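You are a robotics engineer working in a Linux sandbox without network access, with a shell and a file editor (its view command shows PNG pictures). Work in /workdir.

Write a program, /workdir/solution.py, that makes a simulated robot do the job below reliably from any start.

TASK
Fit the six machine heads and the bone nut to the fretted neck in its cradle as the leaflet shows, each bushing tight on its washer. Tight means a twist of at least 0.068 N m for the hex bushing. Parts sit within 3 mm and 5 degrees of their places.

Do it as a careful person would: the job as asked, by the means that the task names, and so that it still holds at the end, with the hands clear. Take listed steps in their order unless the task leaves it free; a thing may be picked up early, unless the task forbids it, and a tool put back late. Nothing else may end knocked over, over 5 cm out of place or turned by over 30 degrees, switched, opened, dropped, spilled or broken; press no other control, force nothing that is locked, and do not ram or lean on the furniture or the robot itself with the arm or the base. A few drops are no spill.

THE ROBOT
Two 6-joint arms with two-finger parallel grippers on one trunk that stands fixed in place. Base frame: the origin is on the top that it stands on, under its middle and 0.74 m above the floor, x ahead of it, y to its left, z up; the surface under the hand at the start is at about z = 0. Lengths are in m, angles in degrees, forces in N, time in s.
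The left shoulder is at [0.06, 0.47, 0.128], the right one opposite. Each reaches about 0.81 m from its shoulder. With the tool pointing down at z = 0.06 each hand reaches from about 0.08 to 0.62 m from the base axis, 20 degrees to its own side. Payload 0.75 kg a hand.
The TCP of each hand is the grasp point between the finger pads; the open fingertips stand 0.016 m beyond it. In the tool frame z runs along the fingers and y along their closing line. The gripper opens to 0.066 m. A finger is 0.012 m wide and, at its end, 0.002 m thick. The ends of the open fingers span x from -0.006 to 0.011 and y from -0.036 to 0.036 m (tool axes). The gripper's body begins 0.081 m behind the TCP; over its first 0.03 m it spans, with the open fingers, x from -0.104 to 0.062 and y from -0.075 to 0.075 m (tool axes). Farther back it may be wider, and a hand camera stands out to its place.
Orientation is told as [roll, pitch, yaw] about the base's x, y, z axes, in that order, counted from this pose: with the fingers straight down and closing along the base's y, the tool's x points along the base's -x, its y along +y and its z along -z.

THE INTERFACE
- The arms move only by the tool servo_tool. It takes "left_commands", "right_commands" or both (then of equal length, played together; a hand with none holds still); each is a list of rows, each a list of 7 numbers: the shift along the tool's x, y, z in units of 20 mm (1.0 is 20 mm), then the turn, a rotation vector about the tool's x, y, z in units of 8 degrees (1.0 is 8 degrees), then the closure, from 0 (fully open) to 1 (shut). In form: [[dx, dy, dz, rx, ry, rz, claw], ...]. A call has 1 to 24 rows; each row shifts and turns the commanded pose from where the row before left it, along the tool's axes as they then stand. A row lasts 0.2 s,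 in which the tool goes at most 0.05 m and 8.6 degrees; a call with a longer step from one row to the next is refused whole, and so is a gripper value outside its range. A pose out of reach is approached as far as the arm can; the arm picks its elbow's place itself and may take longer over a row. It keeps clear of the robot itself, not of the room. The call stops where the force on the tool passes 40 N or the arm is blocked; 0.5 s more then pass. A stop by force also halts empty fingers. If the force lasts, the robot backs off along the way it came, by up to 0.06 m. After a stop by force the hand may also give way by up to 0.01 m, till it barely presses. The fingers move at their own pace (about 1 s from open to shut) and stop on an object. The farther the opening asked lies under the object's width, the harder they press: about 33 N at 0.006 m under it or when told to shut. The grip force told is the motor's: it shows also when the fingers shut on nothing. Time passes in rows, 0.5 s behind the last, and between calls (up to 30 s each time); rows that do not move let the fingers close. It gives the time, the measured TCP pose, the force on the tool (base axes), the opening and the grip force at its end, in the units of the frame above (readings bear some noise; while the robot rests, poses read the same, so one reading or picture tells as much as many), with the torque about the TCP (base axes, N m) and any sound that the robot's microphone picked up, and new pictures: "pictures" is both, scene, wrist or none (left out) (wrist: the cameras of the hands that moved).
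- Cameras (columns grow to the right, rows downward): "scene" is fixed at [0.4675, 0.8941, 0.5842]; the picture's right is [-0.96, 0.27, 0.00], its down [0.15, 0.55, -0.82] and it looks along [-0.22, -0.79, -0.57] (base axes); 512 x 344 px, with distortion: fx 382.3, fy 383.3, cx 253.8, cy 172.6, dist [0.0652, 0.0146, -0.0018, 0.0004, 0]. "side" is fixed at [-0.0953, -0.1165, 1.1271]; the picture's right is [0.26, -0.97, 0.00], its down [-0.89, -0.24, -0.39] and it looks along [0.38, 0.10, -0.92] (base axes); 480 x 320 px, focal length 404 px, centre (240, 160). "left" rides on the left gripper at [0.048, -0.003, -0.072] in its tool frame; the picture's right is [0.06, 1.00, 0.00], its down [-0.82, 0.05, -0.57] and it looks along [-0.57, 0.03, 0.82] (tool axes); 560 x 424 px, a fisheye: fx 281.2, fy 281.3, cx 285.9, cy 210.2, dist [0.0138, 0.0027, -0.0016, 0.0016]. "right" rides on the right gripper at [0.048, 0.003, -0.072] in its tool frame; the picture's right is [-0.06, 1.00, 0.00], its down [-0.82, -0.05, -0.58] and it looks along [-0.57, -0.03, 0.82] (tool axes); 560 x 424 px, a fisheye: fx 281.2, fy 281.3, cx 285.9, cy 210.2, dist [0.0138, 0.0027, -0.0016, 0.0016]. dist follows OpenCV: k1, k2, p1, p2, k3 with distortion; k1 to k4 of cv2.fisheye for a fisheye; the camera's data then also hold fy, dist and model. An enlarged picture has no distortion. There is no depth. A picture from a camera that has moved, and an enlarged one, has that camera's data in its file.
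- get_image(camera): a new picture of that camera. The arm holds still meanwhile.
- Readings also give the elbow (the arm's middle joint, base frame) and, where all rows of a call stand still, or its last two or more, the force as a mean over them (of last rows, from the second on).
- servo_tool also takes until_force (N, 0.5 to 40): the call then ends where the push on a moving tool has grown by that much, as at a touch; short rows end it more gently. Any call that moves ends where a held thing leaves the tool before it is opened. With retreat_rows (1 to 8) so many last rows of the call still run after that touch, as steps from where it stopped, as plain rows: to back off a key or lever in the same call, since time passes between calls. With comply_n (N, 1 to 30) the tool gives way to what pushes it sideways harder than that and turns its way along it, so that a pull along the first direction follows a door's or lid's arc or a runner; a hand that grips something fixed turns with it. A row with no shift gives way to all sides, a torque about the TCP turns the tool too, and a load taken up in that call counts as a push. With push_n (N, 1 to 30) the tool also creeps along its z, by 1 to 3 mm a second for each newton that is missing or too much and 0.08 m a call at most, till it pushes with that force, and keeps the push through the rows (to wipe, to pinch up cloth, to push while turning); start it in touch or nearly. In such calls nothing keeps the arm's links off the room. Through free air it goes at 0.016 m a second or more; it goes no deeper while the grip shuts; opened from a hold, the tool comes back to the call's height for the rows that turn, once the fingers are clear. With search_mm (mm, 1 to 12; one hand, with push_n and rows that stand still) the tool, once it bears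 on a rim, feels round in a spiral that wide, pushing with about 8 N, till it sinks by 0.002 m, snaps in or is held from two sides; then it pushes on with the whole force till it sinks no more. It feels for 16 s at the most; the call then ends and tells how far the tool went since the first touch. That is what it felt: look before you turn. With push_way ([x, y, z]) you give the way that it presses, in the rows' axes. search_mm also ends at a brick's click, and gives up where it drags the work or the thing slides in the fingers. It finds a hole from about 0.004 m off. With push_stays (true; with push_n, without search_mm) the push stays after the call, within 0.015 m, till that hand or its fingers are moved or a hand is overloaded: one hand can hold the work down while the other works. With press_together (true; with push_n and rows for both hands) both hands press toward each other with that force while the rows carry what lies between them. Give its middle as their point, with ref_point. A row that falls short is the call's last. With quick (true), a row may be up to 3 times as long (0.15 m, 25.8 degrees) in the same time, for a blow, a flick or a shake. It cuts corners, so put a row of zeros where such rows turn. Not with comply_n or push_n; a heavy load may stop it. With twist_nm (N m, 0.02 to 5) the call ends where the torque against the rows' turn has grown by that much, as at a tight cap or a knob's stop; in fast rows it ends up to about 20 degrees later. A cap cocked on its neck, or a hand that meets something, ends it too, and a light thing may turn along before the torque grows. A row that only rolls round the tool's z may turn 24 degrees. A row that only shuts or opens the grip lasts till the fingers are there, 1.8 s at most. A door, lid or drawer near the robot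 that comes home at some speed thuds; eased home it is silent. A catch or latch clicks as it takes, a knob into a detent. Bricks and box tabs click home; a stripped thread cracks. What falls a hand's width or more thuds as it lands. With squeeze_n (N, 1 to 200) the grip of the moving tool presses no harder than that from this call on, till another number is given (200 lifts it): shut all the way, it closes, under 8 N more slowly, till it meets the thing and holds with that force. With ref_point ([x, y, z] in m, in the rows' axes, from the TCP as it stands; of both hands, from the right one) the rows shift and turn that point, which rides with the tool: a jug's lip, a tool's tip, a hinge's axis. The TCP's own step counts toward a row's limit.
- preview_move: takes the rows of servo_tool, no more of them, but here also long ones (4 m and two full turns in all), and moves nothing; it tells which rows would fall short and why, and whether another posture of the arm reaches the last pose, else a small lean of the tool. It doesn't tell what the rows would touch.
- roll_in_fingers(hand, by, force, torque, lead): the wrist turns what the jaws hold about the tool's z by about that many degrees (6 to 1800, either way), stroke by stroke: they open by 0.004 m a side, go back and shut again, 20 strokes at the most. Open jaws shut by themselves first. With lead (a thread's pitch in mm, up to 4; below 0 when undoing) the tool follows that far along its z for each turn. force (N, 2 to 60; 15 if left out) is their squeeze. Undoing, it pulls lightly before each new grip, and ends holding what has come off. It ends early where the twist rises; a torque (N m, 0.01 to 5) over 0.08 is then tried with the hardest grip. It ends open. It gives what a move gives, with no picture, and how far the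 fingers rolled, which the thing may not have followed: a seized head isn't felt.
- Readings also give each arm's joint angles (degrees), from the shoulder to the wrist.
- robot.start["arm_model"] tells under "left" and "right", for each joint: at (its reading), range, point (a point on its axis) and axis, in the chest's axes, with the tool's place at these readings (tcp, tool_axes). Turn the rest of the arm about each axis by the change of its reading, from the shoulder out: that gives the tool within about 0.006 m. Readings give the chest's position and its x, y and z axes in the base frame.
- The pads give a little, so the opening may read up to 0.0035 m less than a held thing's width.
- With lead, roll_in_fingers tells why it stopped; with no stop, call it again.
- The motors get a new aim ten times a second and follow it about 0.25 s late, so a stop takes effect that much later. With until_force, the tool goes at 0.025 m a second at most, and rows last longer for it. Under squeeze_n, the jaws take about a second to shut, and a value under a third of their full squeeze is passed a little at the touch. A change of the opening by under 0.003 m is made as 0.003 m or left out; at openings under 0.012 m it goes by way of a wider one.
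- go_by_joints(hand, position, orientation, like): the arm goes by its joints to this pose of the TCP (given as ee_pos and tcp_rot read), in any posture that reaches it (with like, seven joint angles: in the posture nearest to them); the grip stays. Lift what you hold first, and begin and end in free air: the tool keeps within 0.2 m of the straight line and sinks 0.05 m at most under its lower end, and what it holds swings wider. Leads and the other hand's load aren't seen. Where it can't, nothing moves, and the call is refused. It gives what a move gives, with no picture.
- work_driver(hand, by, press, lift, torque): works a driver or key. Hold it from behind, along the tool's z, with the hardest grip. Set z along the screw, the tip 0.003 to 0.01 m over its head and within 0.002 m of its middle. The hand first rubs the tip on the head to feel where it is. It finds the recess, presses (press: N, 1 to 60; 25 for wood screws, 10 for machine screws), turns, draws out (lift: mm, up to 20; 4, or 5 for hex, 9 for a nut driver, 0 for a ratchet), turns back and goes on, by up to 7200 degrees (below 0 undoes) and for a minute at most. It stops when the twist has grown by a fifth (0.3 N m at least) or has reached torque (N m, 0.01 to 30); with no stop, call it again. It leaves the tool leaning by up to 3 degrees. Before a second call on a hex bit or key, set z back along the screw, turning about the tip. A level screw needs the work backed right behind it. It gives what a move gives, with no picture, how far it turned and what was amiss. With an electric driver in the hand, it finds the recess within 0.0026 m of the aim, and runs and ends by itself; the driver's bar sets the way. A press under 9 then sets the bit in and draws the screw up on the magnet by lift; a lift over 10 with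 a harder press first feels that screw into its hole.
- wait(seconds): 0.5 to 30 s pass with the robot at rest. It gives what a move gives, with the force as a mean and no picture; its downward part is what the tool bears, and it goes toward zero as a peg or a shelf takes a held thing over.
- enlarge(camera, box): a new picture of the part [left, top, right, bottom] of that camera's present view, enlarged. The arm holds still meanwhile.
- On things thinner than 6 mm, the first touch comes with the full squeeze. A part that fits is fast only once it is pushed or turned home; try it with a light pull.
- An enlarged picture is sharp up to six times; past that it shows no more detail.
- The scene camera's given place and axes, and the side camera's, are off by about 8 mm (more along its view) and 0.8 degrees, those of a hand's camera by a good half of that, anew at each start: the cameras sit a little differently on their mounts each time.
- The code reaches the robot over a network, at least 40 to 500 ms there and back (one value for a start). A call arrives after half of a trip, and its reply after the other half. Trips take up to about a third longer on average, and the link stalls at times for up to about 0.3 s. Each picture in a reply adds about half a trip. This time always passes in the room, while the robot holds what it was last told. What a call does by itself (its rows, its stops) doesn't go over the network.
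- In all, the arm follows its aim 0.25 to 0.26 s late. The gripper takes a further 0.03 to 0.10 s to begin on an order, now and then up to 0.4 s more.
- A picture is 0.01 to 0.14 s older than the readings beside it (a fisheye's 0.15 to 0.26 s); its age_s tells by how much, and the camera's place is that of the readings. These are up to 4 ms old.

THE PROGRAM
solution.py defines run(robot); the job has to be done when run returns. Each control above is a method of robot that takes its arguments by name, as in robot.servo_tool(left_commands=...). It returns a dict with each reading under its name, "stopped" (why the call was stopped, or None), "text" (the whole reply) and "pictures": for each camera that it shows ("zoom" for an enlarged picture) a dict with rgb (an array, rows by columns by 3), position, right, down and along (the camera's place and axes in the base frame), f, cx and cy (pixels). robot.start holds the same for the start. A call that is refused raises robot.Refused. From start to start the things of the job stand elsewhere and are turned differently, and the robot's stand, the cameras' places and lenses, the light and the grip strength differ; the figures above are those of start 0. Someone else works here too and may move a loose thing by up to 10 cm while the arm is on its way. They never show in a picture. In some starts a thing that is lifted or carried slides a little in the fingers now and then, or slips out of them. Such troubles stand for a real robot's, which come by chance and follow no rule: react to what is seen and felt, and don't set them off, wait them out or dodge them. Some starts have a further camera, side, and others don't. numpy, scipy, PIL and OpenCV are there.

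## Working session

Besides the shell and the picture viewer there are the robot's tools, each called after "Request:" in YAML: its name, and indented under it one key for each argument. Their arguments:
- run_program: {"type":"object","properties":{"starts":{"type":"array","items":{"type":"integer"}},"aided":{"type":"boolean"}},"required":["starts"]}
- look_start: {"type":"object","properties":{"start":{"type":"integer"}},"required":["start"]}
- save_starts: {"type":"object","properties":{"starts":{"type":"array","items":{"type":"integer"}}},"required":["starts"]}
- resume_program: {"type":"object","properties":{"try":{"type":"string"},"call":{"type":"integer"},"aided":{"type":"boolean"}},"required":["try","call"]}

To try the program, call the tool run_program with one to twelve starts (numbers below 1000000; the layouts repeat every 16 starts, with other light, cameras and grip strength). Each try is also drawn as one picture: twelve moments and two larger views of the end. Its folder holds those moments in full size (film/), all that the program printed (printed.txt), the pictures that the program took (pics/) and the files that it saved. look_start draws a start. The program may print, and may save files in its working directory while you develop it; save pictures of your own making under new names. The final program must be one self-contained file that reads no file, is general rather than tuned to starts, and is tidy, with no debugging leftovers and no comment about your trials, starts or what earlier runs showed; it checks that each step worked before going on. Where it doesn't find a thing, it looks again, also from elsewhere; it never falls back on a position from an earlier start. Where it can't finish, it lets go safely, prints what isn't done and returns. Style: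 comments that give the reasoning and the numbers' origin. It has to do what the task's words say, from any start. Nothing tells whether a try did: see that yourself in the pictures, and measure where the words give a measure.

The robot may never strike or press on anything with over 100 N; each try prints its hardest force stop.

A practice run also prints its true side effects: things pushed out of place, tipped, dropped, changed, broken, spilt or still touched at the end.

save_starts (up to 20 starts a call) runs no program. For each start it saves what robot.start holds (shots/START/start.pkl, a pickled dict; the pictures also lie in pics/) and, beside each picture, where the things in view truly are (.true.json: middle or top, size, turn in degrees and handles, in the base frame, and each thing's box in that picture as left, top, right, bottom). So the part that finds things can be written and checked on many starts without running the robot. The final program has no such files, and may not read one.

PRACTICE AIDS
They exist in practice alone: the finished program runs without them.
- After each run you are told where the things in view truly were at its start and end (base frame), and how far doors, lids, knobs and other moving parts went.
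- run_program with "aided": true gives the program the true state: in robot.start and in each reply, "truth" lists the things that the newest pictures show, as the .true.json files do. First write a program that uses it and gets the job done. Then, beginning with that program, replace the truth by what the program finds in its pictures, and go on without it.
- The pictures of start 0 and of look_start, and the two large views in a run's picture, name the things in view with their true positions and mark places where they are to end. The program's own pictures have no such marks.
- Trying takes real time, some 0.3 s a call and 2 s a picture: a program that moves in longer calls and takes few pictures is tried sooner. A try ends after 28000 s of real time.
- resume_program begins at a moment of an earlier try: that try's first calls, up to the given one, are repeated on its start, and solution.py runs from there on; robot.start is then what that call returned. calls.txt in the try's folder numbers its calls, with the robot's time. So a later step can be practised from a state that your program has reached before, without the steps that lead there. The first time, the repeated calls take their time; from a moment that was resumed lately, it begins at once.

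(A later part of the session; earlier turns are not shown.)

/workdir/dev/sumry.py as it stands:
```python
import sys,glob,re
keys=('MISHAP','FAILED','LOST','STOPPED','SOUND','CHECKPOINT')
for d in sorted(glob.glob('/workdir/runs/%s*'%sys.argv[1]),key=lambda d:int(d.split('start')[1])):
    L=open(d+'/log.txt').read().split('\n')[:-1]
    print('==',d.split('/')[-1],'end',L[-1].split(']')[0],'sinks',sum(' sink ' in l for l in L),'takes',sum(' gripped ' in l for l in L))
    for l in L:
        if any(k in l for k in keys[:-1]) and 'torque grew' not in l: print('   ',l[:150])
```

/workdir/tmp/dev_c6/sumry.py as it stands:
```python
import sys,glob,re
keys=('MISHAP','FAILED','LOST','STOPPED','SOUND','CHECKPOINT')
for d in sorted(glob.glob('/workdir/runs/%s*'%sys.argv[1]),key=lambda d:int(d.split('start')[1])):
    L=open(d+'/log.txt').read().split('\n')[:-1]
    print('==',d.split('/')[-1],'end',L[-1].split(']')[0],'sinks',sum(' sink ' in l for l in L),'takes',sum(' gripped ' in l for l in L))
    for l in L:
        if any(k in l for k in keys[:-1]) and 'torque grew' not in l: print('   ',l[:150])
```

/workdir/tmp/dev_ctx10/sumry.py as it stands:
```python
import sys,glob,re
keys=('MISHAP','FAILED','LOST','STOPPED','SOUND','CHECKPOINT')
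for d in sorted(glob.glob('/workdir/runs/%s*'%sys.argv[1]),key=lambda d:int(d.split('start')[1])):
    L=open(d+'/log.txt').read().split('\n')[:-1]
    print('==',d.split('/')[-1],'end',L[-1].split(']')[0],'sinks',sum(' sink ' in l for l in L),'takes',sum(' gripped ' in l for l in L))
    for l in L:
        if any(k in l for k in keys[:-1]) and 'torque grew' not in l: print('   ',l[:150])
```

Request:
run_program:
  starts: [97,106,111,128,130,131,132,133,134,136,139,142]

```text
start 97: the program ran to its end; ended at 1717 s after 1175 calls; force stops 0; side effects: none; picture: runs/037_start97/film.png
truly, at the start (base frame, m): fretted maple neck middle [0.403, -0.222, 0.014], turned -90.0 degrees; slotted bone nut middle [0.125, 0.094, 0.005], turned -167.0 degrees; machine head middle [0.142, 0.223, 0.02], turned 67.0 degrees; dished washer middle [0.457, 0.355, 0.018], turned -90.0 degrees; machine head middle [0.489, 0.092, 0.02], turned 51.0 degrees; dished washer middle [0.457, 0.321, 0.018], turned -90.0 degrees; machine head middle [0.363, 0.271, 0.02], turned 170.0 degrees; dished washer middle [0.457, 0.287, 0.018], turned -90.0 degrees; machine head middle [0.588, 0.198, 0.02], turned 140.0 degrees; dished washer middle [0.457, 0.253, 0.018], turned -90.0 degrees; machine head middle [0.222, 0.335, 0.02], turned -15.0 degrees; dished washer middle [0.457, 0.219, 0.018], turned -90.0 degrees; machine head middle [0.59, 0.334, 0.02], turned -104.0 degrees; dished washer middle [0.457, 0.185, 0.018], turned -90.0 degrees; hex bushing middle [0.369, 0.421, 0.005], turned -93.0 degrees; hex bushing middle [0.338, 0.36, 0.005], turned 23.0 degrees
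truly, at the end (base frame, m): fretted maple neck middle [0.299, -0.199, 0.047], turned -90.0 degrees; slotted bone nut middle [0.297, -0.053, 0.061], turned -90.0 degrees; machine head middle [0.264, 0.049, 0.042], turned 87.0 degrees; dished washer middle [0.317, 0.087, 0.048], turned -33.0 degrees; machine head middle [0.264, 0.09, 0.042], turned 86.0 degrees; dished washer middle [0.279, 0.085, 0.014], turned -168.0 degrees; machine head middle [0.33, 0.085, 0.042], turned -93.0 degrees; machine head middle [0.33, 0.045, 0.042], turned -93.0 degrees; dished washer middle [0.277, 0.047, 0.048], turned -143.0 degrees; machine head middle [0.33, 0.005, 0.042], turned -93.0 degrees; dished washer middle [0.317, 0.007, 0.048], turned 113.0 degrees; machine head middle [0.264, 0.009, 0.042], turned 87.0 degrees; dished washer middle [0.277, 0.007, 0.048], turned 114.0 degrees; hex bushing middle [0.317, 0.047, 0.046], turned -178.0 degrees; hex bushing middle [0.317, 0.087, 0.046], turned 65.0 degrees; hex bushing middle [0.277, 0.047, 0.046], turned -104.0 degrees
done

start 106: the program ran to its end; ended at 2048 s after 1052 calls; force stops 0; side effects: none; picture: runs/037_start106/film.png
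truly, at the start (base frame, m): fretted maple neck middle [0.413, -0.172, 0.014], turned -90.0 degrees; slotted bone nut middle [0.481, 0.099, 0.005], turned 9.0 degrees; machine head middle [0.382, 0.274, 0.02], turned -161.0 degrees; dished washer middle [0.453, 0.392, 0.018], turned -96.0 degrees; machine head middle [0.385, 0.387, 0.02], turned -175.0 degrees; dished washer middle [0.45, 0.358, 0.018], turned -96.0 degrees; machine head middle [0.289, 0.353, 0.02], turned 115.0 degrees; dished washer middle [0.446, 0.325, 0.018], turned -96.0 degrees; machine head middle [0.314, 0.414, 0.02], turned 88.0 degrees; dished washer middle [0.443, 0.291, 0.018], turned -96.0 degrees; machine head middle [0.59, 0.473, 0.02], turned -166.0 degrees; dished washer middle [0.439, 0.257, 0.018], turned -96.0 degrees; machine head middle [0.673, 0.245, 0.02], turned 29.0 degrees; dished washer middle [0.436, 0.223, 0.018], turned -96.0 degrees; hex bushing middle [0.482, 0.473, 0.005], turned -19.0 degrees; hex bushing middle [0.342, 0.327, 0.005], turned 151.0 degrees
truly, at the end (base frame, m): fretted maple neck middle [0.298, -0.148, 0.047], turned -90.0 degrees; slotted bone nut middle [0.297, -0.002, 0.061], turned -90.0 degrees; machine head middle [0.33, 0.135, 0.042], turned -94.0 degrees; machine head middle [0.264, 0.099, 0.042], turned 87.0 degrees; machine head middle [0.264, 0.139, 0.042], turned 87.0 degrees; machine head middle [0.33, 0.055, 0.042], turned -93.0 degrees; machine head middle [0.264, 0.059, 0.042], turned 89.0 degrees; machine head middle [0.33, 0.095, 0.042], turned -93.0 degrees; hex bushing middle [0.317, 0.137, 0.046], turned 145.0 degrees; bushing board middle [0.463, 0.306, 0.01], turned -96.0 degrees; red nut driver middle [0.53,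 -0.299, 0.031], turned -118.0 degrees; neck cradle middle [0.297, -0.145, 0.023], turned -90.0 degrees
done

start 111: the program ran to its end; ended at 499 s after 263 calls; force stops 0; side effects: none; picture: runs/037_start111/film.png
truly, at the start (base frame, m): fretted maple neck middle [0.358, -0.188, 0.014], turned -90.0 degrees; slotted bone nut middle [0.588, 0.231, 0.005], turned 21.0 degrees; machine head middle [0.298, 0.408, 0.02], turned 32.0 degrees; dished washer middle [0.407, 0.405, 0.018], turned -90.0 degrees; machine head middle [0.199, 0.242, 0.02], turned 156.0 degrees; dished washer middle [0.407, 0.371, 0.018], turned -90.0 degrees; machine head middle [0.342, 0.47, 0.02], turned 86.0 degrees; dished washer middle [0.407, 0.337, 0.018], turned -90.0 degrees; machine head middle [0.298, 0.331, 0.02], turned 160.0 degrees; dished washer middle [0.407, 0.303, 0.018], turned -90.0 degrees; machine head middle [0.581, 0.292, 0.02], turned 132.0 degrees; dished washer middle [0.407, 0.269, 0.018], turned -90.0 degrees; machine head middle [0.136, 0.356, 0.02], turned -127.0 degrees; hex bushing middle [0.602, 0.372, 0.005], turned -13.0 degrees; hex bushing middle [0.152, 0.122, 0.005], turned 141.0 degrees; hex bushing middle [0.633, 0.364, 0.005], turned 175.0 degrees
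truly, at the end (base frame, m): fretted maple neck middle [0.358, -0.188, 0.014], turned -90.0 degrees; slotted bone nut middle [0.588, 0.231, 0.005], turned 21.0 degrees; machine head middle [0.28, 0.096, 0.042], turned -90.0 degrees; dished washer middle [0.407, 0.405, 0.018], turned -90.0 degrees; machine head middle [0.214, 0.098, 0.042], turned 91.0 degrees; dished washer middle [0.407, 0.371, 0.018], turned -90.0 degrees; machine head middle [0.342, 0.47, 0.02], turned 86.0 degrees; dished washer middle [0.407, 0.337, 0.018], turned -90.0 degrees; machine head middle [0.214, 0.139, 0.042], turned 91.0 degrees; dished washer middle [0.407, 0.303, 0.018], turned -90.0 degrees; machine head middle [0.214, 0.059, 0.042], turned 90.0 degrees; machine head middle [0.28, 0.056, 0.042], turned -90.0 degrees; dished washer middle [0.407, 0.235, 0.018], turned -90.0 degrees; hex bushing middle [0.602, 0.372, 0.005], turned -13.0 degrees; hex bushing middle [0.152, 0.122, 0.005], turned 141.0 degrees; hex bushing middle [0.633, 0.364, 0.005], turned 175.0 degrees
FAILED machine head 6 no grip on a machine head suits its place

start 128: the program ran to its end; ended at 1623 s after 1153 calls; force stops 0; side effects: none; picture: runs/037_start128/film.png
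truly, at the start (base frame, m): fretted maple neck middle [0.416, -0.225, 0.014], turned -88.0 degrees; slotted bone nut middle [0.093, -0.011, 0.005], turned 179.0 degrees; machine head middle [0.267, 0.454, 0.02], turned -42.0 degrees; dished washer middle [0.447, 0.347, 0.018], turned -90.0 degrees; machine head middle [0.271, 0.231, 0.02], turned 109.0 degrees; dished washer middle [0.447, 0.313, 0.018], turned -90.0 degrees; machine head middle [0.375, 0.2, 0.02], turned 161.0 degrees; dished washer middle [0.447, 0.279, 0.018], turned -90.0 degrees; machine head middle [0.289, 0.293, 0.02], turned 32.0 degrees; dished washer middle [0.447, 0.245, 0.018], turned -90.0 degrees; machine head middle [0.628, 0.415, 0.02], turned 7.0 degrees; dished washer middle [0.447, 0.211, 0.018], turned -90.0 degrees; machine head middle [0.206, 0.298, 0.02], turned -131.0 degrees; dished washer middle [0.447, 0.177, 0.018], turned -90.0 degrees; hex bushing middle [0.612, 0.224, 0.005], turned -87.0 degrees; hex bushing middle [0.552, 0.237, 0.005], turned 71.0 degrees
truly, at the end (base frame, m): fretted maple neck middle [0.298, -0.198, 0.047], turned -90.0 degrees; slotted bone nut middle [0.296, -0.052, 0.061], turned -90.0 degrees; machine head middle [0.329, 0.005, 0.042], turned -93.0 degrees; dished washer middle [0.317, 0.088, 0.048], turned 159.0 degrees; machine head middle [0.329, 0.045, 0.042], turned -93.0 degrees; dished washer middle [0.277, 0.087, 0.048], turned 56.0 degrees; machine head middle [0.329, 0.086, 0.042], turned -93.0 degrees; dished washer middle [0.316, 0.048, 0.048], turned 144.0 degrees; machine head middle [0.263, 0.09, 0.042], turned 87.0 degrees; dished washer middle [0.277, 0.048, 0.048], turned 171.0 degrees; machine head middle [0.264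, 0.01, 0.042], turned 87.0 degrees; dished washer middle [0.317, 0.008, 0.048], turned 30.0 degrees; machine head middle [0.264, 0.05, 0.042], turned 87.0 degrees; dished washer middle [0.277, 0.007, 0.048], turned 161.0 degrees; hex bushing middle [0.316, 0.048, 0.046], turned 28.0 degrees; hex bushing middle [0.316, 0.088, 0.046], turned -173.0 degrees
done

start 130: the program ran to its end; ended at 1752 s after 1175 calls; force stops 0; side effects: none; picture: runs/037_start130/film.png
truly, at the start (base frame, m): fretted maple neck middle [0.411, -0.222, 0.014], turned -89.0 degrees; slotted bone nut middle [0.281, 0.234, 0.005], turned -89.0 degrees; machine head middle [0.289, 0.283, 0.02], turned 36.0 degrees; dished washer middle [0.436, 0.399, 0.018], turned -82.0 degrees; machine head middle [0.265, 0.417, 0.02], turned 148.0 degrees; dished washer middle [0.441, 0.365, 0.018], turned -82.0 degrees; machine head middle [0.206, 0.201, 0.02], turned 24.0 degrees; dished washer middle [0.446, 0.331, 0.018], turned -82.0 degrees; machine head middle [0.602, 0.392, 0.02], turned 40.0 degrees; dished washer middle [0.451, 0.298, 0.018], turned -82.0 degrees; machine head middle [0.586, 0.17, 0.02], turned -106.0 degrees; machine head middle [0.578, 0.248, 0.02], turned 134.0 degrees; hex bushing middle [0.559, 0.379, 0.005], turned -36.0 degrees; hex bushing middle [0.517, 0.121, 0.005], turned 93.0 degrees; hex bushing middle [0.303, 0.343, 0.005], turned 83.0 degrees; hex bushing middle [0.433, 0.172, 0.005], turned 17.0 degrees
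truly, at the end (base frame, m): fretted maple neck middle [0.298, -0.198, 0.048], turned -90.0 degrees; slotted bone nut middle [0.294, -0.051, 0.063], turned 90.0 degrees; machine head middle [0.328, 0.086, 0.045], turned -93.0 degrees; dished washer middle [0.315, 0.088, 0.05], turned -176.0 degrees; machine head middle [0.263, 0.09, 0.045], turned 88.0 degrees; dished washer middle [0.276, 0.088, 0.05], turned -47.0 degrees; machine head middle [0.263, 0.05, 0.044], turned 89.0 degrees; dished washer middle [0.304, 0.048, 0.029], turned -90.0 degrees; machine head middle [0.329, 0.007, 0.044], turned -90.0 degrees; dished washer middle [0.276, 0.048, 0.05], turned -94.0 degrees; machine head middle [0.329, 0.047, 0.044], turned -89.0 degrees; dished washer middle [0.316, 0.008, 0.05], turned -10.0 degrees; machine head middle [0.263, 0.01, 0.044], turned 88.0 degrees; dished washer middle [0.276, 0.008, 0.05], turned 138.0 degrees; hex bushing middle [0.276, 0.008, 0.049], turned 26.0 degrees; hex bushing middle [0.276, 0.048, 0.049], turned 27.0 degrees
done

start 131: the program ran to its end; ended at 1792 s after 1123 calls; force stops 0; side effects: none; picture: runs/037_start131/film.png
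truly, at the start (base frame, m): fretted maple neck middle [0.406, -0.261, 0.014], turned -90.0 degrees; slotted bone nut middle [0.448, 0.128, 0.005], turned -91.0 degrees; machine head middle [0.322, 0.205, 0.02], turned -32.0 degrees; dished washer middle [0.457, 0.355, 0.018], turned -90.0 degrees; machine head middle [0.607, 0.221, 0.02], turned -120.0 degrees; dished washer middle [0.457, 0.321, 0.018], turned -90.0 degrees; machine head middle [0.164, 0.313, 0.02], turned 38.0 degrees; dished washer middle [0.457, 0.287, 0.018], turned -90.0 degrees; machine head middle [0.59, 0.347, 0.02], turned 96.0 degrees; dished washer middle [0.457, 0.253, 0.018], turned -90.0 degrees; machine head middle [0.445, 0.432, 0.02], turned 99.0 degrees; dished washer middle [0.457, 0.219, 0.018], turned -90.0 degrees; machine head middle [0.292, 0.392, 0.02], turned -172.0 degrees; hex bushing middle [0.681, 0.378, 0.005], turned -98.0 degrees; hex bushing middle [0.347, 0.317, 0.005], turned 159.0 degrees; hex bushing middle [0.222, 0.364, 0.005], turned 133.0 degrees
truly, at the end (base frame, m): fretted maple neck middle [0.298, -0.198, 0.047], turned -90.0 degrees; slotted bone nut middle [0.296, -0.052, 0.061], turned -90.0 degrees; machine head middle [0.329, 0.086, 0.042], turned -93.0 degrees; machine head middle [0.329, 0.046, 0.042], turned -93.0 degrees; dished washer middle [0.276, 0.088, 0.048], turned -129.0 degrees; machine head middle [0.329, 0.006, 0.042], turned -92.0 degrees; machine head middle [0.263, 0.01, 0.042], turned 87.0 degrees; dished washer middle [0.276, 0.048, 0.048], turned 179.0 degrees; machine head middle [0.263, 0.05, 0.042], turned 87.0 degrees; machine head middle [0.263, 0.09, 0.042], turned 87.0 degrees; dished washer middle [0.276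, 0.008, 0.048], turned -143.0 degrees; hex bushing middle [0.316, 0.088, 0.046], turned 129.0 degrees; hex bushing middle [0.276, 0.008, 0.046], turned -171.0 degrees; hex bushing middle [0.276, 0.048, 0.046], turned 156.0 degrees; hex bushing middle [0.276, 0.088, 0.046], turned -23.0 degrees; red nut driver middle [0.527, -0.372, 0.031], turned -79.0 degrees
done

start 132: the program ran to its end; ended at 2076 s after 1346 calls; force stops 0; side effects: none; picture: runs/037_start132/film.png
truly, at the start (base frame, m): fretted maple neck middle [0.424, -0.221, 0.014], turned -92.0 degrees; slotted bone nut middle [0.505, 0.04, 0.005], turned 128.0 degrees; machine head middle [0.505, 0.41, 0.02], turned 30.0 degrees; dished washer middle [0.474, 0.338, 0.018], turned -96.0 degrees; machine head middle [0.614, 0.184, 0.02], turned 66.0 degrees; dished washer middle [0.47, 0.304, 0.018], turned -96.0 degrees; machine head middle [0.313, 0.292, 0.02], turned -94.0 degrees; dished washer middle [0.466, 0.27, 0.018], turned -96.0 degrees; machine head middle [0.366, 0.45, 0.02], turned -136.0 degrees; machine head middle [0.655, 0.364, 0.02], turned 21.0 degrees; machine head middle [0.302, 0.4, 0.02], turned -156.0 degrees; hex bushing middle [0.15, 0.251, 0.005], turned 63.0 degrees; hex bushing middle [0.581, 0.226, 0.005], turned -55.0 degrees; hex bushing middle [0.218, 0.336, 0.005], turned -178.0 degrees; hex bushing middle [0.372, 0.182, 0.005], turned 46.0 degrees; hex bushing middle [0.505, -0.105, 0.005], turned -160.0 degrees
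truly, at the end (base frame, m): fretted maple neck middle [0.298, -0.199, 0.047], turned -90.0 degrees; slotted bone nut middle [0.298, -0.052, 0.061], turned 90.0 degrees; machine head middle [0.33, 0.005, 0.042], turned -93.0 degrees; machine head middle [0.264, 0.089, 0.042], turned 87.0 degrees; machine head middle [0.33, 0.085, 0.042], turned -93.0 degrees; dished washer middle [0.317, 0.047, 0.048], turned -107.0 degrees; machine head middle [0.264, 0.049, 0.042], turned 87.0 degrees; machine head middle [0.264, 0.008, 0.042], turned 90.0 degrees; machine head middle [0.33, 0.045, 0.042], turned -93.0 degrees; hex bushing middle [0.317, 0.047, 0.046], turned 139.0 degrees; hex bushing middle [0.317, 0.007, 0.046], turned 137.0 degrees; hex bushing middle [0.317, 0.087, 0.046], turned 140.0 degrees; red nut driver middle [0.509, -0.311, 0.031], turned -80.0 degrees; bushing board middle [0.481, 0.251, 0.01], turned -96.0 degrees; neck cradle middle [0.297, -0.195, 0.023], turned -90.0 degrees; care tray middle [0.447, 0.801, 0.014], turned -90.0 degrees
done

start 133: the program ran to its end; ended at 1794 s after 1210 calls; force stops 0; side effects: none; picture: runs/037_start133/film.png
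truly, at the start (base frame, m): fretted maple neck middle [0.42, -0.253, 0.014], turned -92.0 degrees; slotted bone nut middle [0.476, 0.12, 0.005], turned -28.0 degrees; machine head middle [0.279, 0.281, 0.02], turned 42.0 degrees; dished washer middle [0.48, 0.372, 0.018], turned -88.0 degrees; machine head middle [0.354, 0.195, 0.02], turned 43.0 degrees; dished washer middle [0.481, 0.338, 0.018], turned -88.0 degrees; machine head middle [0.125, 0.24, 0.02], turned 95.0 degrees; dished washer middle [0.482, 0.304, 0.018], turned -88.0 degrees; machine head middle [0.3, 0.199, 0.02], turned 7.0 degrees; dished washer middle [0.483, 0.27, 0.018], turned -88.0 degrees; machine head middle [0.226, 0.2, 0.02], turned 113.0 degrees; dished washer middle [0.484, 0.236, 0.018], turned -88.0 degrees; machine head middle [0.372, 0.304, 0.02], turned -99.0 degrees; dished washer middle [0.485, 0.202, 0.018], turned -88.0 degrees; hex bushing middle [0.517, 0.089, 0.005], turned 54.0 degrees; hex bushing middle [0.441, 0.287, 0.005], turned 67.0 degrees
truly, at the end (base frame, m): fretted maple neck middle [0.298, -0.199, 0.047], turned -90.0 degrees; slotted bone nut middle [0.298, -0.052, 0.061], turned 90.0 degrees; machine head middle [0.33, 0.045, 0.042], turned -93.0 degrees; dished washer middle [0.317, 0.087, 0.048], turned -36.0 degrees; machine head middle [0.264, 0.089, 0.042], turned 87.0 degrees; dished washer middle [0.277, 0.087, 0.048], turned 105.0 degrees; machine head middle [0.264, 0.009, 0.042], turned 89.0 degrees; dished washer middle [0.317, 0.047, 0.048], turned -23.0 degrees; machine head middle [0.33, 0.085, 0.042], turned -94.0 degrees; dished washer middle [0.277, 0.047, 0.048], turned 105.0 degrees; machine head middle [0.33, 0.005, 0.042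], turned -93.0 degrees; dished washer middle [0.317, 0.007, 0.048], turned 140.0 degrees; machine head middle [0.264, 0.049, 0.042], turned 87.0 degrees; dished washer middle [0.277, 0.007, 0.048], turned -44.0 degrees; hex bushing middle [0.317, 0.087, 0.046], turned -92.0 degrees; hex bushing middle [0.277, 0.087, 0.046], turned -27.0 degrees
done

start 134: the program ran to its end; ended at 1787 s after 1196 calls; force stops 0; side effects: none; picture: runs/037_start134/film.png
truly, at the start (base frame, m): fretted maple neck middle [0.369, -0.194, 0.014], turned -89.0 degrees; slotted bone nut middle [0.451, -0.01, 0.005], turned -33.0 degrees; machine head middle [0.096, 0.302, 0.02], turned 76.0 degrees; dished washer middle [0.406, 0.346, 0.018], turned -93.0 degrees; machine head middle [0.091, 0.12, 0.02], turned -149.0 degrees; dished washer middle [0.405, 0.312, 0.018], turned -93.0 degrees; machine head middle [0.118, 0.19, 0.02], turned 41.0 degrees; dished washer middle [0.403, 0.279, 0.018], turned -93.0 degrees; machine head middle [0.33, 0.384, 0.02], turned -22.0 degrees; dished washer middle [0.402, 0.245, 0.018], turned -93.0 degrees; machine head middle [0.614, 0.334, 0.02], turned -98.0 degrees; dished washer middle [0.4, 0.211, 0.018], turned -93.0 degrees; machine head middle [0.246, 0.319, 0.02], turned 24.0 degrees; dished washer middle [0.398, 0.177, 0.018], turned -93.0 degrees; hex bushing middle [0.577, 0.25, 0.005], turned 74.0 degrees; hex bushing middle [0.503, 0.231, 0.005], turned 47.0 degrees
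truly, at the end (base frame, m): fretted maple neck middle [0.248, -0.198, 0.047], turned -90.0 degrees; slotted bone nut middle [0.247, -0.052, 0.061], turned 90.0 degrees; machine head middle [0.28, 0.005, 0.042], turned -93.0 degrees; dished washer middle [0.267, 0.088, 0.048], turned -10.0 degrees; machine head middle [0.28, 0.045, 0.042], turned -93.0 degrees; dished washer middle [0.227, 0.087, 0.048], turned 16.0 degrees; machine head middle [0.214, 0.09, 0.042], turned 87.0 degrees; dished washer middle [0.267, 0.047, 0.048], turned -13.0 degrees; machine head middle [0.28, 0.086, 0.042], turned -93.0 degrees; dished washer middle [0.227, 0.048, 0.048], turned -171.0 degrees; machine head middle [0.214, 0.009, 0.042], turned 88.0 degrees; dished washer middle [0.267, 0.008, 0.048], turned 175.0 degrees; machine head middle [0.214, 0.05, 0.042], turned 87.0 degrees; dished washer middle [0.227, 0.007, 0.048], turned -2.0 degrees; hex bushing middle [0.267, 0.048, 0.046], turned 129.0 degrees; hex bushing middle [0.267, 0.088, 0.046], turned 142.0 degrees
done

start 136: the program ran to its end; ended at 2298 s after 1366 calls; force stops 0; side effects: none; picture: runs/037_start136/film.png
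truly, at the start (base frame, m): fretted maple neck middle [0.41, -0.144, 0.014], turned -91.0 degrees; slotted bone nut middle [0.506, 0.047, 0.005], turned -102.0 degrees; machine head middle [0.374, 0.557, 0.02], turned 63.0 degrees; dished washer middle [0.457, 0.455, 0.018], turned -90.0 degrees; machine head middle [0.32, 0.285, 0.02], turned 98.0 degrees; dished washer middle [0.457, 0.421, 0.018], turned -90.0 degrees; machine head middle [0.451, 0.568, 0.02], turned -84.0 degrees; dished washer middle [0.457, 0.387, 0.018], turned -90.0 degrees; machine head middle [0.323, 0.391, 0.02], turned -13.0 degrees; dished washer middle [0.457, 0.353, 0.018], turned -90.0 degrees; machine head middle [0.174, 0.527, 0.02], turned -179.0 degrees; dished washer middle [0.457, 0.319, 0.018], turned -90.0 degrees; machine head middle [0.242, 0.292, 0.02], turned -15.0 degrees; dished washer middle [0.457, 0.285, 0.018], turned -90.0 degrees; hex bushing middle [0.573, 0.386, 0.005], turned -92.0 degrees; hex bushing middle [0.554, 0.526, 0.005], turned 46.0 degrees
truly, at the end (base frame, m): fretted maple neck middle [0.298, -0.099, 0.047], turned -90.0 degrees; slotted bone nut middle [0.506, 0.047, 0.005], turned -102.0 degrees; machine head middle [0.33, 0.105, 0.042], turned -93.0 degrees; dished washer middle [0.316, 0.187, 0.048], turned -151.0 degrees; machine head middle [0.33, 0.185, 0.042], turned -91.0 degrees; machine head middle [0.264, 0.109, 0.042], turned 87.0 degrees; dished washer middle [0.316, 0.147, 0.048], turned 29.0 degrees; machine head middle [0.264, 0.189, 0.042], turned 91.0 degrees; machine head middle [0.264, 0.148, 0.042], turned 91.0 degrees; machine head middle [0.33, 0.145, 0.042], turned -91.0 degrees; hex bushing middle [0.317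, 0.107, 0.047], turned 0.0 degrees; hex bushing middle [0.487, 0.208, 0.005], turned 12.0 degrees; hex bushing middle [0.215, 0.355, 0.005], turned -112.0 degrees; hex bushing middle [0.408, 0.23, 0.005], turned 115.0 degrees; hex bushing middle [0.33, 0.322, 0.005], turned -120.0 degrees; bushing board middle [0.475, 0.371, 0.01], turned -90.0 degrees
FAILED bushing 3 no grip on a bushing suits its place

start 139: the program ran to its end; ended at 1746 s after 1197 calls; force stops 0; side effects: none; picture: runs/037_start139/film.png
truly, at the start (base frame, m): fretted maple neck middle [0.424, -0.229, 0.014], turned -91.0 degrees; slotted bone nut middle [0.492, -0.109, 0.005], turned -160.0 degrees; machine head middle [0.293, 0.189, 0.02], turned -93.0 degrees; dished washer middle [0.426, 0.312, 0.018], turned -82.0 degrees; machine head middle [0.58, 0.422, 0.02], turned 153.0 degrees; dished washer middle [0.431, 0.278, 0.018], turned -82.0 degrees; machine head middle [0.139, 0.13, 0.02], turned 143.0 degrees; dished washer middle [0.436, 0.245, 0.018], turned -82.0 degrees; machine head middle [0.296, 0.297, 0.02], turned 72.0 degrees; dished washer middle [0.441, 0.211, 0.018], turned -82.0 degrees; machine head middle [0.352, 0.363, 0.02], turned 42.0 degrees; dished washer middle [0.446, 0.177, 0.018], turned -82.0 degrees; machine head middle [0.116, 0.253, 0.02], turned -116.0 degrees; dished washer middle [0.45, 0.144, 0.018], turned -82.0 degrees; hex bushing middle [0.5, 0.085, 0.005], turned 30.0 degrees; hex bushing middle [0.375, 0.422, 0.005], turned 130.0 degrees
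truly, at the end (base frame, m): fretted maple neck middle [0.298, -0.199, 0.047], turned -90.0 degrees; slotted bone nut middle [0.297, -0.052, 0.061], turned -90.0 degrees; machine head middle [0.264, 0.089, 0.042], turned 87.0 degrees; machine head middle [0.264, 0.009, 0.042], turned 88.0 degrees; machine head middle [0.264, 0.049, 0.042], turned 87.0 degrees; machine head middle [0.33, 0.085, 0.042], turned -94.0 degrees; machine head middle [0.33, 0.045, 0.042], turned -92.0 degrees; machine head middle [0.33, 0.006, 0.042], turned -90.0 degrees; hex bushing middle [0.277, 0.087, 0.046], turned 11.0 degrees; red nut driver middle [0.534, -0.37, 0.031], turned -63.0 degrees; bushing board middle [0.457, 0.23, 0.01], turned -81.0 degrees; neck cradle middle [0.297, -0.195, 0.023], turned -90.0 degrees; care tray middle [0.447, 0.801, 0.014], turned -90.0 degrees
done

start 142: the program ran to its end; ended at 1833 s after 1257 calls; force stops 0; side effects: none; picture: runs/037_start142/film.png
truly, at the start (base frame, m): fretted maple neck middle [0.43, -0.219, 0.014], turned -89.0 degrees; slotted bone nut middle [0.337, 0.275, 0.005], turned 2.0 degrees; machine head middle [0.452, 0.478, 0.02], turned -68.0 degrees; dished washer middle [0.457, 0.355, 0.018], turned -90.0 degrees; machine head middle [0.228, 0.338, 0.02], turned -86.0 degrees; dished washer middle [0.457, 0.321, 0.018], turned -90.0 degrees; machine head middle [0.397, 0.196, 0.02], turned 1.0 degrees; dished washer middle [0.457, 0.287, 0.018], turned -90.0 degrees; machine head middle [0.253, 0.463, 0.02], turned -16.0 degrees; dished washer middle [0.457, 0.253, 0.018], turned -90.0 degrees; machine head middle [0.323, 0.191, 0.02], turned -149.0 degrees; machine head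 middle [0.375, 0.423, 0.02], turned -122.0 degrees; dished washer middle [0.457, 0.185, 0.018], turned -90.0 degrees; hex bushing middle [0.575, 0.29, 0.005], turned -177.0 degrees; hex bushing middle [0.563, 0.401, 0.005], turned -150.0 degrees; hex bushing middle [0.454, 0.411, 0.005], turned -124.0 degrees
truly, at the end (base frame, m): fretted maple neck middle [0.298, -0.198, 0.047], turned -90.0 degrees; slotted bone nut middle [0.298, -0.052, 0.061], turned -90.0 degrees; machine head middle [0.264, 0.009, 0.042], turned 88.0 degrees; dished washer middle [0.317, 0.087, 0.048], turned 113.0 degrees; machine head middle [0.264, 0.049, 0.042], turned 87.0 degrees; dished washer middle [0.277, 0.087, 0.048], turned 22.0 degrees; machine head middle [0.264, 0.089, 0.042], turned 87.0 degrees; machine head middle [0.33, 0.005, 0.042], turned -92.0 degrees; machine head middle [0.33, 0.085, 0.042], turned -93.0 degrees; dished washer middle [0.317, 0.007, 0.048], turned 34.0 degrees; machine head middle [0.33, 0.045, 0.042], turned -93.0 degrees; dished washer middle [0.277, 0.007, 0.048], turned 120.0 degrees; hex bushing middle [0.277, 0.007, 0.046], turned 114.0 degrees; hex bushing middle [0.317, 0.007, 0.046], turned 140.0 degrees; hex bushing middle [0.317, 0.087, 0.046], turned -21.0 degrees; hex bushing middle [0.277, 0.047, 0.046], turned -60.0 degrees
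done
```

```bash
cd /workdir; python3 dev/sumry.py 037 | cut -c1-170 | uniq -f2 -c
```

```text
      1 == 037_start97 end [1173 1710 sinks 20 takes 21
      1     [217 332] MISHAP the fingers do not get to the machine head
      1 == 037_start106 end [1050 2040 sinks 19 takes 23
      1     [915 1761] MISHAP a bushing is no longer where it was
      1 == 037_start111 end [261 463 sinks 5 takes 7
      1     [90 193] MISHAP a machine head has shifted in the fingers
      1     [173 325] MISHAP a machine head is no longer where it was
     11     [232 408] MISHAP no grip on a machine head suits its place
      1     [261 463] FAILED machine head 6 no grip on a machine head suits its place
      1 == 037_start128 end [1151 1618 sinks 20 takes 23
      1     [231 323] MISHAP a machine head is no longer where it was
      1 == 037_start130 end [1173 1746 sinks 19 takes 22
      1     [1077 1588] MISHAP the neck is not where it was
      1 == 037_start131 end [1121 1785 sinks 20 takes 22
      1     [892 1411] MISHAP a bushing is no longer where it was
      1 == 037_start132 end [1344 2069 sinks 22 takes 29
      1     [1228 1872] MISHAP the fingers missed the nut
      1     [1231 1878] MISHAP a nut is no longer where it was
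      1     [1248 1916] MISHAP the fingers missed the nut
      1     [1284 1979] MISHAP a nut is no longer where it was
      1 == 037_start133 end [1208 1788 sinks 20 takes 23
      1     [247 364] MISHAP the neck is not where it was
      1     [514 701] MISHAP a bushing has been moved
      1     [547 737] MISHAP a bushing has shifted in the fingers
      1 == 037_start134 end [1194 1780 sinks 21 takes 25
      1 == 037_start136 end [1364 2292 sinks 15 takes 49
      1     [628 832] STOPPED servo_tool stopped in row 6 (left hand): the held thing left the tool; the commanded pose is now the measured one
      1     [628 832] MISHAP the bushing slipped from the fingers
      1     [630 834] LOST bushing [545.82 331.76  68.63] #166
      2     [659 901] MISHAP a bushing has been moved
      4     [803 1158] MISHAP the fingers do not get to the bushing
      6     [915 1427] MISHAP no grip on a bushing suits its place
      1     [1364 2292] FAILED bushing 3 no grip on a bushing suits its place
      1 == 037_start139 end [1195 1740 sinks 20 takes 22
      1     [108 183] MISHAP a machine head is no longer where it was
      1 == 037_start142 end [1255 1827 sinks 22 takes 23
```

```bash
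cd /workdir; for s in 97 130; do echo == $s; grep -E "ON POST washer|GAUGE|twists|SEATED|CHECKPOINT (7|13|19)" runs/037_start$s/log.txt | cut -c1-170; done
```

```text
== 97
[105 188] SEATED head [-0.02 -0.21  0.95] [0.19 0.   0.34]
[146 236] SEATED head [-0.08  0.09  0.55] [ 0.08  0.17 -0.19]
[174 268] SEATED head [-0.2   0.33 -0.01] [ 0.67  0.49 -0.14]
[203 309] SEATED head [-0.2   0.38  0.28] [0.05 0.39 0.02]
[253 371] SEATED head [-0.53  0.34  0.88] [-0.03  0.35 -0.58]
[276 397] SEATED head [ 0.01 -0.43  0.33] [-0.28  0.04 -0.21]
[333 461] SEATED neck [ 0.   -0.46 -0.54] [-0.18  0.01  0.12] from nest [ 0.05 -0.44  0.13]
[333 461] CHECKPOINT 7
[366 501] ON POST washer 0.79 [-0.38  1.11 14.  ] [ 0.29  1.07 -8.83] #120
[395 537] ON POST washer 0.82 [ 0.29  1.02 12.41] [ 0.16  1.63 -6.53] #127
[424 571] ON POST washer 0.85 [-1.41  0.72 13.49] [-0.91  0.61 -9.92] #134
[457 611] ON POST washer 0.79 [-0.6   0.08 13.41] [0.71 1.86 5.92] #141
[490 653] ON POST washer 0.84 [-0.49 -0.64 13.64] [-0.52  1.28  4.73] #148
[521 691] ON POST washer 0.81 [ 0.59 -0.73 14.08] [ 0.47 -0.61  6.35] #155
[521 691] CHECKPOINT 13
[554 735] GAUGE [ 0.01  0.01 21.35]
[611 830]   twists [0.06 0.15 0.11 0.11 0.16 0.16 0.15] 9.20
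[616 835] GAUGE [ 0.05  0.03 15.41]
[651 882] GAUGE [-0.01 -0.01 21.32]
[724 996]   twists [0.1  0.12 0.13 0.11 0.15 0.16 0.17] 9.20
[729 1001] GAUGE [-0.05 -0.03 15.32]
[770 1060] GAUGE [-0.02 -0.01 21.35]
[834 1165]   twists [0.05 0.06 0.08 0.09 0.08 0.13 0.1  0.15 0.15 0.09 0.17 0.17] 9.20
[839 1169] GAUGE [ 0.01  0.01 15.35]
[872 1217] GAUGE [-0.01 -0.   21.3 ]
[931 1318]   twists [0.09 0.15 0.15 0.11 0.14 0.14 0.14 0.14 0.12 0.18] 9.20
[936 1323] GAUGE [-0.02 -0.02 15.21]
[985 1406] GAUGE [ 0.03  0.02 21.28]
[1027 1493]   twists [0.25 0.3  0.22] 9.90
[1032 1498] GAUGE [ 0.1   0.07 15.18]
[1063 1540] GAUGE [ 0.02  0.01 23.11]
[1132 1658]   twists [0.09 0.09 0.11 0.11 0.11 0.13 0.13 0.14 0.19] 9.20
[1137 1663] GAUGE [-0.06 -0.05 15.46]
[1137 1663] CHECKPOINT 19
[1173 1710] SEATED nut [-0.45 -0.97 -0.58] [-2.62  0.4  -0.08]
== 130
[109 189] SEATED head [ 0.18 -0.32  0.88] [0.59 0.25 0.21]
[143 233] SEATED head [-0.52 -0.32  1.27] [-0.25 -0.09 -0.61]
[174 268] SEATED head [ 0.46 -0.52 -0.36] [-0.06  0.44 -0.25]
[200 299] SEATED head [0.12 0.13 0.19] [ 0.02 -0.15 -0.24]
[228 333] SEATED head [ 0.13 -0.61  0.36] [-0.15  0.5   0.03]
[258 368] SEATED head [0.15 0.31 0.53] [ 0.09  0.33 -0.13]
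[321 437] SEATED neck [ 0.05 -0.55 -0.55] [-0.15 -0.09  0.07] from nest [ 0.13 -0.58 -0.03]
[321 437] CHECKPOINT 7
[346 466] ON POST washer 0.81 [-1.01  1.02 13.02] [ 0.25  1.59 -0.42] #114
[375 505] ON POST washer 0.84 [ 0.94 -1.   13.82] [-0.69 -0.06  6.21] #121
[411 544] ON POST washer 0.84 [ 1.16  0.64 13.93] [-0.23 -0.36 -5.6 ] #128
[442 580] ON POST washer 0.86 [-0.67 -0.55 13.65] [-1.37 -0.68 -5.21] #135
[473 624] ON POST washer 0.83 [-0.29 -0.33 13.7 ] [0.22 1.24 4.89] #142
[498 658] ON POST washer 0.86 [-0.05  1.06 14.26] [ 1.57 -1.16  9.2 ] #149
[498 658] CHECKPOINT 13
[525 695] GAUGE [ 0.02  0.01 21.37]
[578 794]   twists [0.12 0.13 0.13 0.17] 9.00
[583 799] GAUGE [ 0.07  0.04 15.63]
[615 846] GAUGE [ 0.01  0.01 21.31]
[674 946]   twists [0.12 0.09 0.13 0.07 0.13 0.16 0.14] 9.00
[679 951] GAUGE [ 0.04  0.03 15.44]
[733 1041] GAUGE [ 0.01  0.01 21.34]
[796 1138]   twists [0.07 0.07 0.06 0.04 0.09 0.05 0.11 0.07 0.05 0.06 0.08 0.07 0.06 0.05] 9.00
[809 1155]   twists [0.14 0.18 0.16] 9.00
[814 1160] GAUGE [ 0.04  0.03 15.53]
[844 1205] GAUGE [-0.   -0.   21.28]
[903 1305]   twists [ 0.04  0.04  0.04  0.04  0.07  0.04  0.06  0.07  0.04 -0.    0.02  0.07  0.05  0.02] 9.00
[917 1323]   twists [0.04 0.05 0.09 0.11 0.11 0.17 0.16] 9.00
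[922 1329] GAUGE [-0.03 -0.02 15.27]
[968 1405] GAUGE [ 0.    0.   21.75]
[1026 1517] GAUGE [ 0.05  0.03 15.51]
[1042 1536]   twists [0.11 0.14 0.08 0.11 0.14 0.13 0.15 0.15] 9.00
[1047 1541] GAUGE [ 0.01  0.01 15.17]
[1081 1591] GAUGE [-0.01 -0.01 21.49]
[1130 1689]   twists [0.22 0.29 0.27] 9.50
[1135 1695] GAUGE [-0.   -0.   15.62]
[1135 1695] CHECKPOINT 19
[1173 1746] SEATED nut [ 1.55  1.19 -0.02] [ 2.54  0.13 -0.1 ]
```

```bash
cd /workdir; grep -E "^\[(9[4-9][0-9]|10[0-3][0-9]) " runs/037_start97/log.txt | grep -vE " see |descend" | cut -c1-190; echo;  grep -E "^\[(8[3-9][0-9]|9[0-9][0-9]|10[0-8][0-9]) " runs/037_start130/log.txt | grep -vE " see |descend" | cut -c1-190
```

```text
[944 1353] gripped 10.30 33.10
[946 1355] in hand True [-0.03 -0.15 -0.69] [-0.19  0.27  0.2 ]
[954 1368] plan bushing [350.65 278.04   4.94] cost 1.50 direct left grip 613
[962 1378] gripped 10.30 32.70
[964 1379] in hand True [-0.24 -0.27  0.6 ] [ 0.15 -0.01 -0.31]
[968 1386] in hand True [-0.15 -0.24  0.4 ] [ 0.15 -0.33 -0.39]
[979 1399] sink 10.45 [-0.  -0.4 12.   2.3] [0.2 0.3 8.2 1.6] [-0.3  0.6  5.   1.4] [0.1 0.3 2.  1.3] [-0.2  0.4  0.1  1.9]
[980 1399] in hand True [-0.15 -0.24  0.45] [ 0.12 -0.01 -0.44]
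[980 1399] sunk 10.35 [-0.14  0.45  0.06] 0.54
[985 1406] ON POST bushing 0.92 [-1.08  0.01 23.23] [ 0.77  0.44 14.96] #200
[985 1406] GAUGE [ 0.03  0.02 21.28]
[993 1420] stroke 304.08 9.20 -0.01 [-1.2  1.8  1.7] [0.46 0.53 0.17] [ 0.05  0.24 -0.39]
[999 1431] stroke 299.25 9.20 0.03 [ 0.9 -3.3  3.2] [ 0.01  0.14 -0.37] [ 0.83 -0.27 -0.94]
[1004 1441] stroke 300.88 9.20 0.06 [-1.3 -0.5 -0.1] [ 0.17  0.28 -0.51] [ 0.45 -0.27 -0.91]
[1008 1452] stroke 299.04 9.20 0.05 [ 1.5 -2.3  1.2] [-0.11  0.31 -0.27] [ 0.87 -0.27 -0.38]
[1012 1463] stroke 299.99 9.20 0.03 [ 0.1 -0.8 -0.4] [-0.08  0.3   0.26] [ 0.55  0.36 -0.04]
[1016 1473] stroke 299.72 9.20 0.05 [-0.4 -0.5  0.1] [-0.21  0.01  0.2 ] [ 0.35 -0.01  0.01]
[1020 1483] stroke 299.91 9.20 -0.02 [-1.   2.3  0.4] [-0.44  0.02  0.21] [ 1.12 -0.39 -0.32]
[1024 1490] STOPPED servo_tool stopped in row 5 (left hand): the torque grew by the amount asked; the commanded pose is now the measured one
[1024 1490] stroke 72.79 9.90 0.03 [-1.   0.8  0.1] [-0.33  0.45 -0.08] [-1.35  1.06 -0.01]
[1027 1493]   twists [0.25 0.3  0.22] 9.90
[1032 1498] ON POST bushing 0.90 [-1.03  0.15 17.41] [1.28 0.13 3.83] #202
[1032 1498] GAUGE [ 0.1   0.07 15.18]
[1032 1498] CHECKPOINT 18
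[1032 1498] plan bushing [330.41 356.73   4.65] cost 3.38 direct left grip 613

[837 1194] sink 10.45 [-0.  -0.1 10.3  0.5] [-0.5  0.5  7.5  0.7] [-0.6  0.8  2.7  0. ] [-0.2 -0.  -0.8  0. ]
[838 1194] in hand True [-0.74 -0.14  0.03] [ 1.4  -0.38  0.51]
[838 1194] sunk 11.25 [-0.31  0.02 -0.8 ] 0.24
[844 1205] ON POST bushing 0.89 [-0.45  0.99 22.81] [-0.32  0.78 15.91] #187
[844 1205] GAUGE [-0.   -0.   21.28]
[851 1219] stroke 299.17 9.00 0.08 [-2.4  1.2  2.3] [ 0.05  1.22 -0.62] [-0.17  0.14 -1.08]
[857 1231] stroke 299.50 9.00 0.01 [-4.4  5.3  0. ] [-0.81 -0.03  0.08] [ 0.47 -0.66 -0.54]
[862 1241] stroke 300.16 9.00 0.01 [-1.9  2.5 -0.4] [ 0.38  0.1  -0.6 ] [ 0.66 -0.54 -0.91]
[869 1255] stroke 299.59 9.00 0.06 [-1.5 -0.6  3.7] [-0.15  0.67 -1.19] [ 0.1   0.11 -1.21]
[876 1269] stroke 299.74 9.00 0.04 [-2.7  3.4  0.4] [-0.54 -0.37 -0.34] [ 0.34 -0.32 -0.26]
[880 1280] stroke 299.87 9.00 0.05 [ 1.  -2.7  2.9] [ 0.13  0.37 -0.01] [-0.11  0.35 -0.04]
[889 1293] STOPPED servo_tool stopped in row 5 (left hand): the torque grew by the amount asked; the commanded pose is now the measured one
[889 1293] stroke 81.59 9.00 -0.02 [ 2.8 -4.8  0.5] [ 0.45  0.77 -0.11] [ 0.37  0.42 -0.09]
[903 1305]   twists [ 0.04  0.04  0.04  0.04  0.07  0.04  0.06  0.07  0.04 -0.    0.02  0.07  0.05  0.02] 9.00
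[910 1316] STOPPED servo_tool stopped in row 11 (left hand): the torque grew by the amount asked; the commanded pose is now the measured one
[910 1316] stroke 218.25 9.00 -0.07 [ 2.4 -3.8  1. ] [ 0.57 -0.51  3.49] [ 0.8  -0.02  3.3 ]
[917 1323]   twists [0.04 0.05 0.09 0.11 0.11 0.17 0.16] 9.00
[922 1329] ON POST bushing 0.94 [ 0.1   0.37 17.58] [ 0.67  0.22 17.19] #189
[922 1329] GAUGE [-0.03 -0.02 15.27]
[922 1329] CHECKPOINT 17
[922 1329] plan bushing [390.51 135.17   6.04] cost 4.28 via left grip 615
[931 1362] gripped 10.50 33.40
[933 1364] in hand True [-0.36 -0.07  0.24] [ 0.4   2.82 -2.07]
[940 1373] plan bushing [200.63 197.73   4.94] cost 1.76 direct left grip 613
[948 1382] gripped 10.50 33.70
[950 1383] in hand True [0.34 0.43 0.06] [-0.48  0.82  0.27]
[953 1388] in hand True [ 0.37  0.44 -0.09] [-0.42  0.56  0.21]
[962 1398] sink 10.45 [ 0.1  0.1 11.6  1.6] [-0.1  0.6  8.5  1.6] [0.  0.4 4.2 0.3] [-0.2  0.7  3.   2.1] [-0.4  0.8 -0.8  1.3]
[963 1398] in hand True [ 0.39  0.44 -0.1 ] [-0.42  0.67  0.19]
[963 1398] sunk 11.22 [-0.36  0.8  -0.76] 0.47
[968 1405] ON POST bushing 0.90 [-1.21  0.02 18.79] [-0.06  0.09  0.72] #198
[968 1405] GAUGE [ 0.    0.   21.75]
[977 1420] stroke 285.56 9.00 -0.02 [-1.1  0.3  2.8] [ 0.2  -0.26 -0.74] [ 0.63 -2.03 -1.1 ]
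[986 1435] stroke 299.66 9.00 0.05 [-3.1  2.9  2.3] [ 0.18  0.24 -2.18] [ 0.82 -1.66 -2.33]
[993 1448] stroke 299.84 9.00 0.01 [-0.3 -1.3  1.7] [ 0.53  0.37 -0.22] [ 0.32 -1.1   0.11]
[998 1460] stroke 299.33 9.00 0.01 [-0.8 -0.8  1.3] [-0.11 -0.54  0.32] [ 1.26 -2.25  0.97]
[1003 1471] stroke 299.67 9.00 0.04 [ 2.6 -6.3  1.5] [-0.04 -0.28 -0.17] [ 1.13 -1.99  0.48]
[1007 1481] stroke 299.17 9.00 0.01 [ 0.3 -2.3  1.7] [-0.47  0.16  0.07] [ 0.39 -1.01  0.2 ]
[1011 1492] stroke 300.05 9.00 0.03 [-2.  1.  3.] [-0.34  0.27 -0.14] [-1.71 -0.14 -0.64]
[1020 1508] stroke 299.07 4.20 0.04 [ 0.6 -0.8 -0.1] [-2.48 -1.07  1.28] [ 1.18 -4.    1.  ]
[1026 1517] ON POST bushing 0.89 [-0.32  0.28 17.3 ] [-0.13 -0.5  16.56] #200
[1026 1517] GAUGE [ 0.05  0.03 15.51]
[1034 1529] STOPPED servo_tool stopped in row 5 (left hand): the torque grew by the amount asked; the commanded pose is now the measured one
[1034 1529] stroke 85.62 9.00 -0.09 [-0.9  1.5 -1.3] [-0.38 -0.29 -0.17] [-0.79 -0.2  -0.3 ]
[1042 1536]   twists [0.11 0.14 0.08 0.11 0.14 0.13 0.15 0.15] 9.00
[1047 1541] ON POST bushing 0.93 [-0.65  0.16 18.21] [ 0.16  0.13 29.42] #202
[1047 1541] GAUGE [ 0.01  0.01 15.17]
[1047 1541] CHECKPOINT 18
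[1047 1541] plan bushing [308.66 338.98   5.15] cost 0.51 direct left grip 613
[1054 1554] gripped 10.50 32.60
[1056 1556] in hand True [-0.31  0.07 -0.14] [-0.86  0.7   0.59]
[1060 1564] in hand True [-1.45  0.22 -0.07] [-25.95   1.81  20.76]
[1063 1569] in hand True [-1.48  0.21 -0.26] [-25.68   1.71  20.72]
[1071 1578] sink 10.45 [-0.3 -0.4 11.   0.2] [-0.4  0.3  7.5  0. ] [-0.5  0.3  5.3  0.9] [-0.6  1.2  2.6  1.1] [-0.3  0.3 -1.   0.5]
[1072 1578] in hand True [-1.52  0.2  -0.12] [-25.88   1.85  20.54]
[1072 1578] sunk 11.45 [-0.25  0.29 -1.15] 0.66
[1077 1588] MISHAP the neck is not where it was
[1081 1591] ON POST bushing 0.95 [-0.35  0.48 20.01] [-0.04  0.21 25.96] #212
[1081 1591] GAUGE [-0.01 -0.01 21.49]
```

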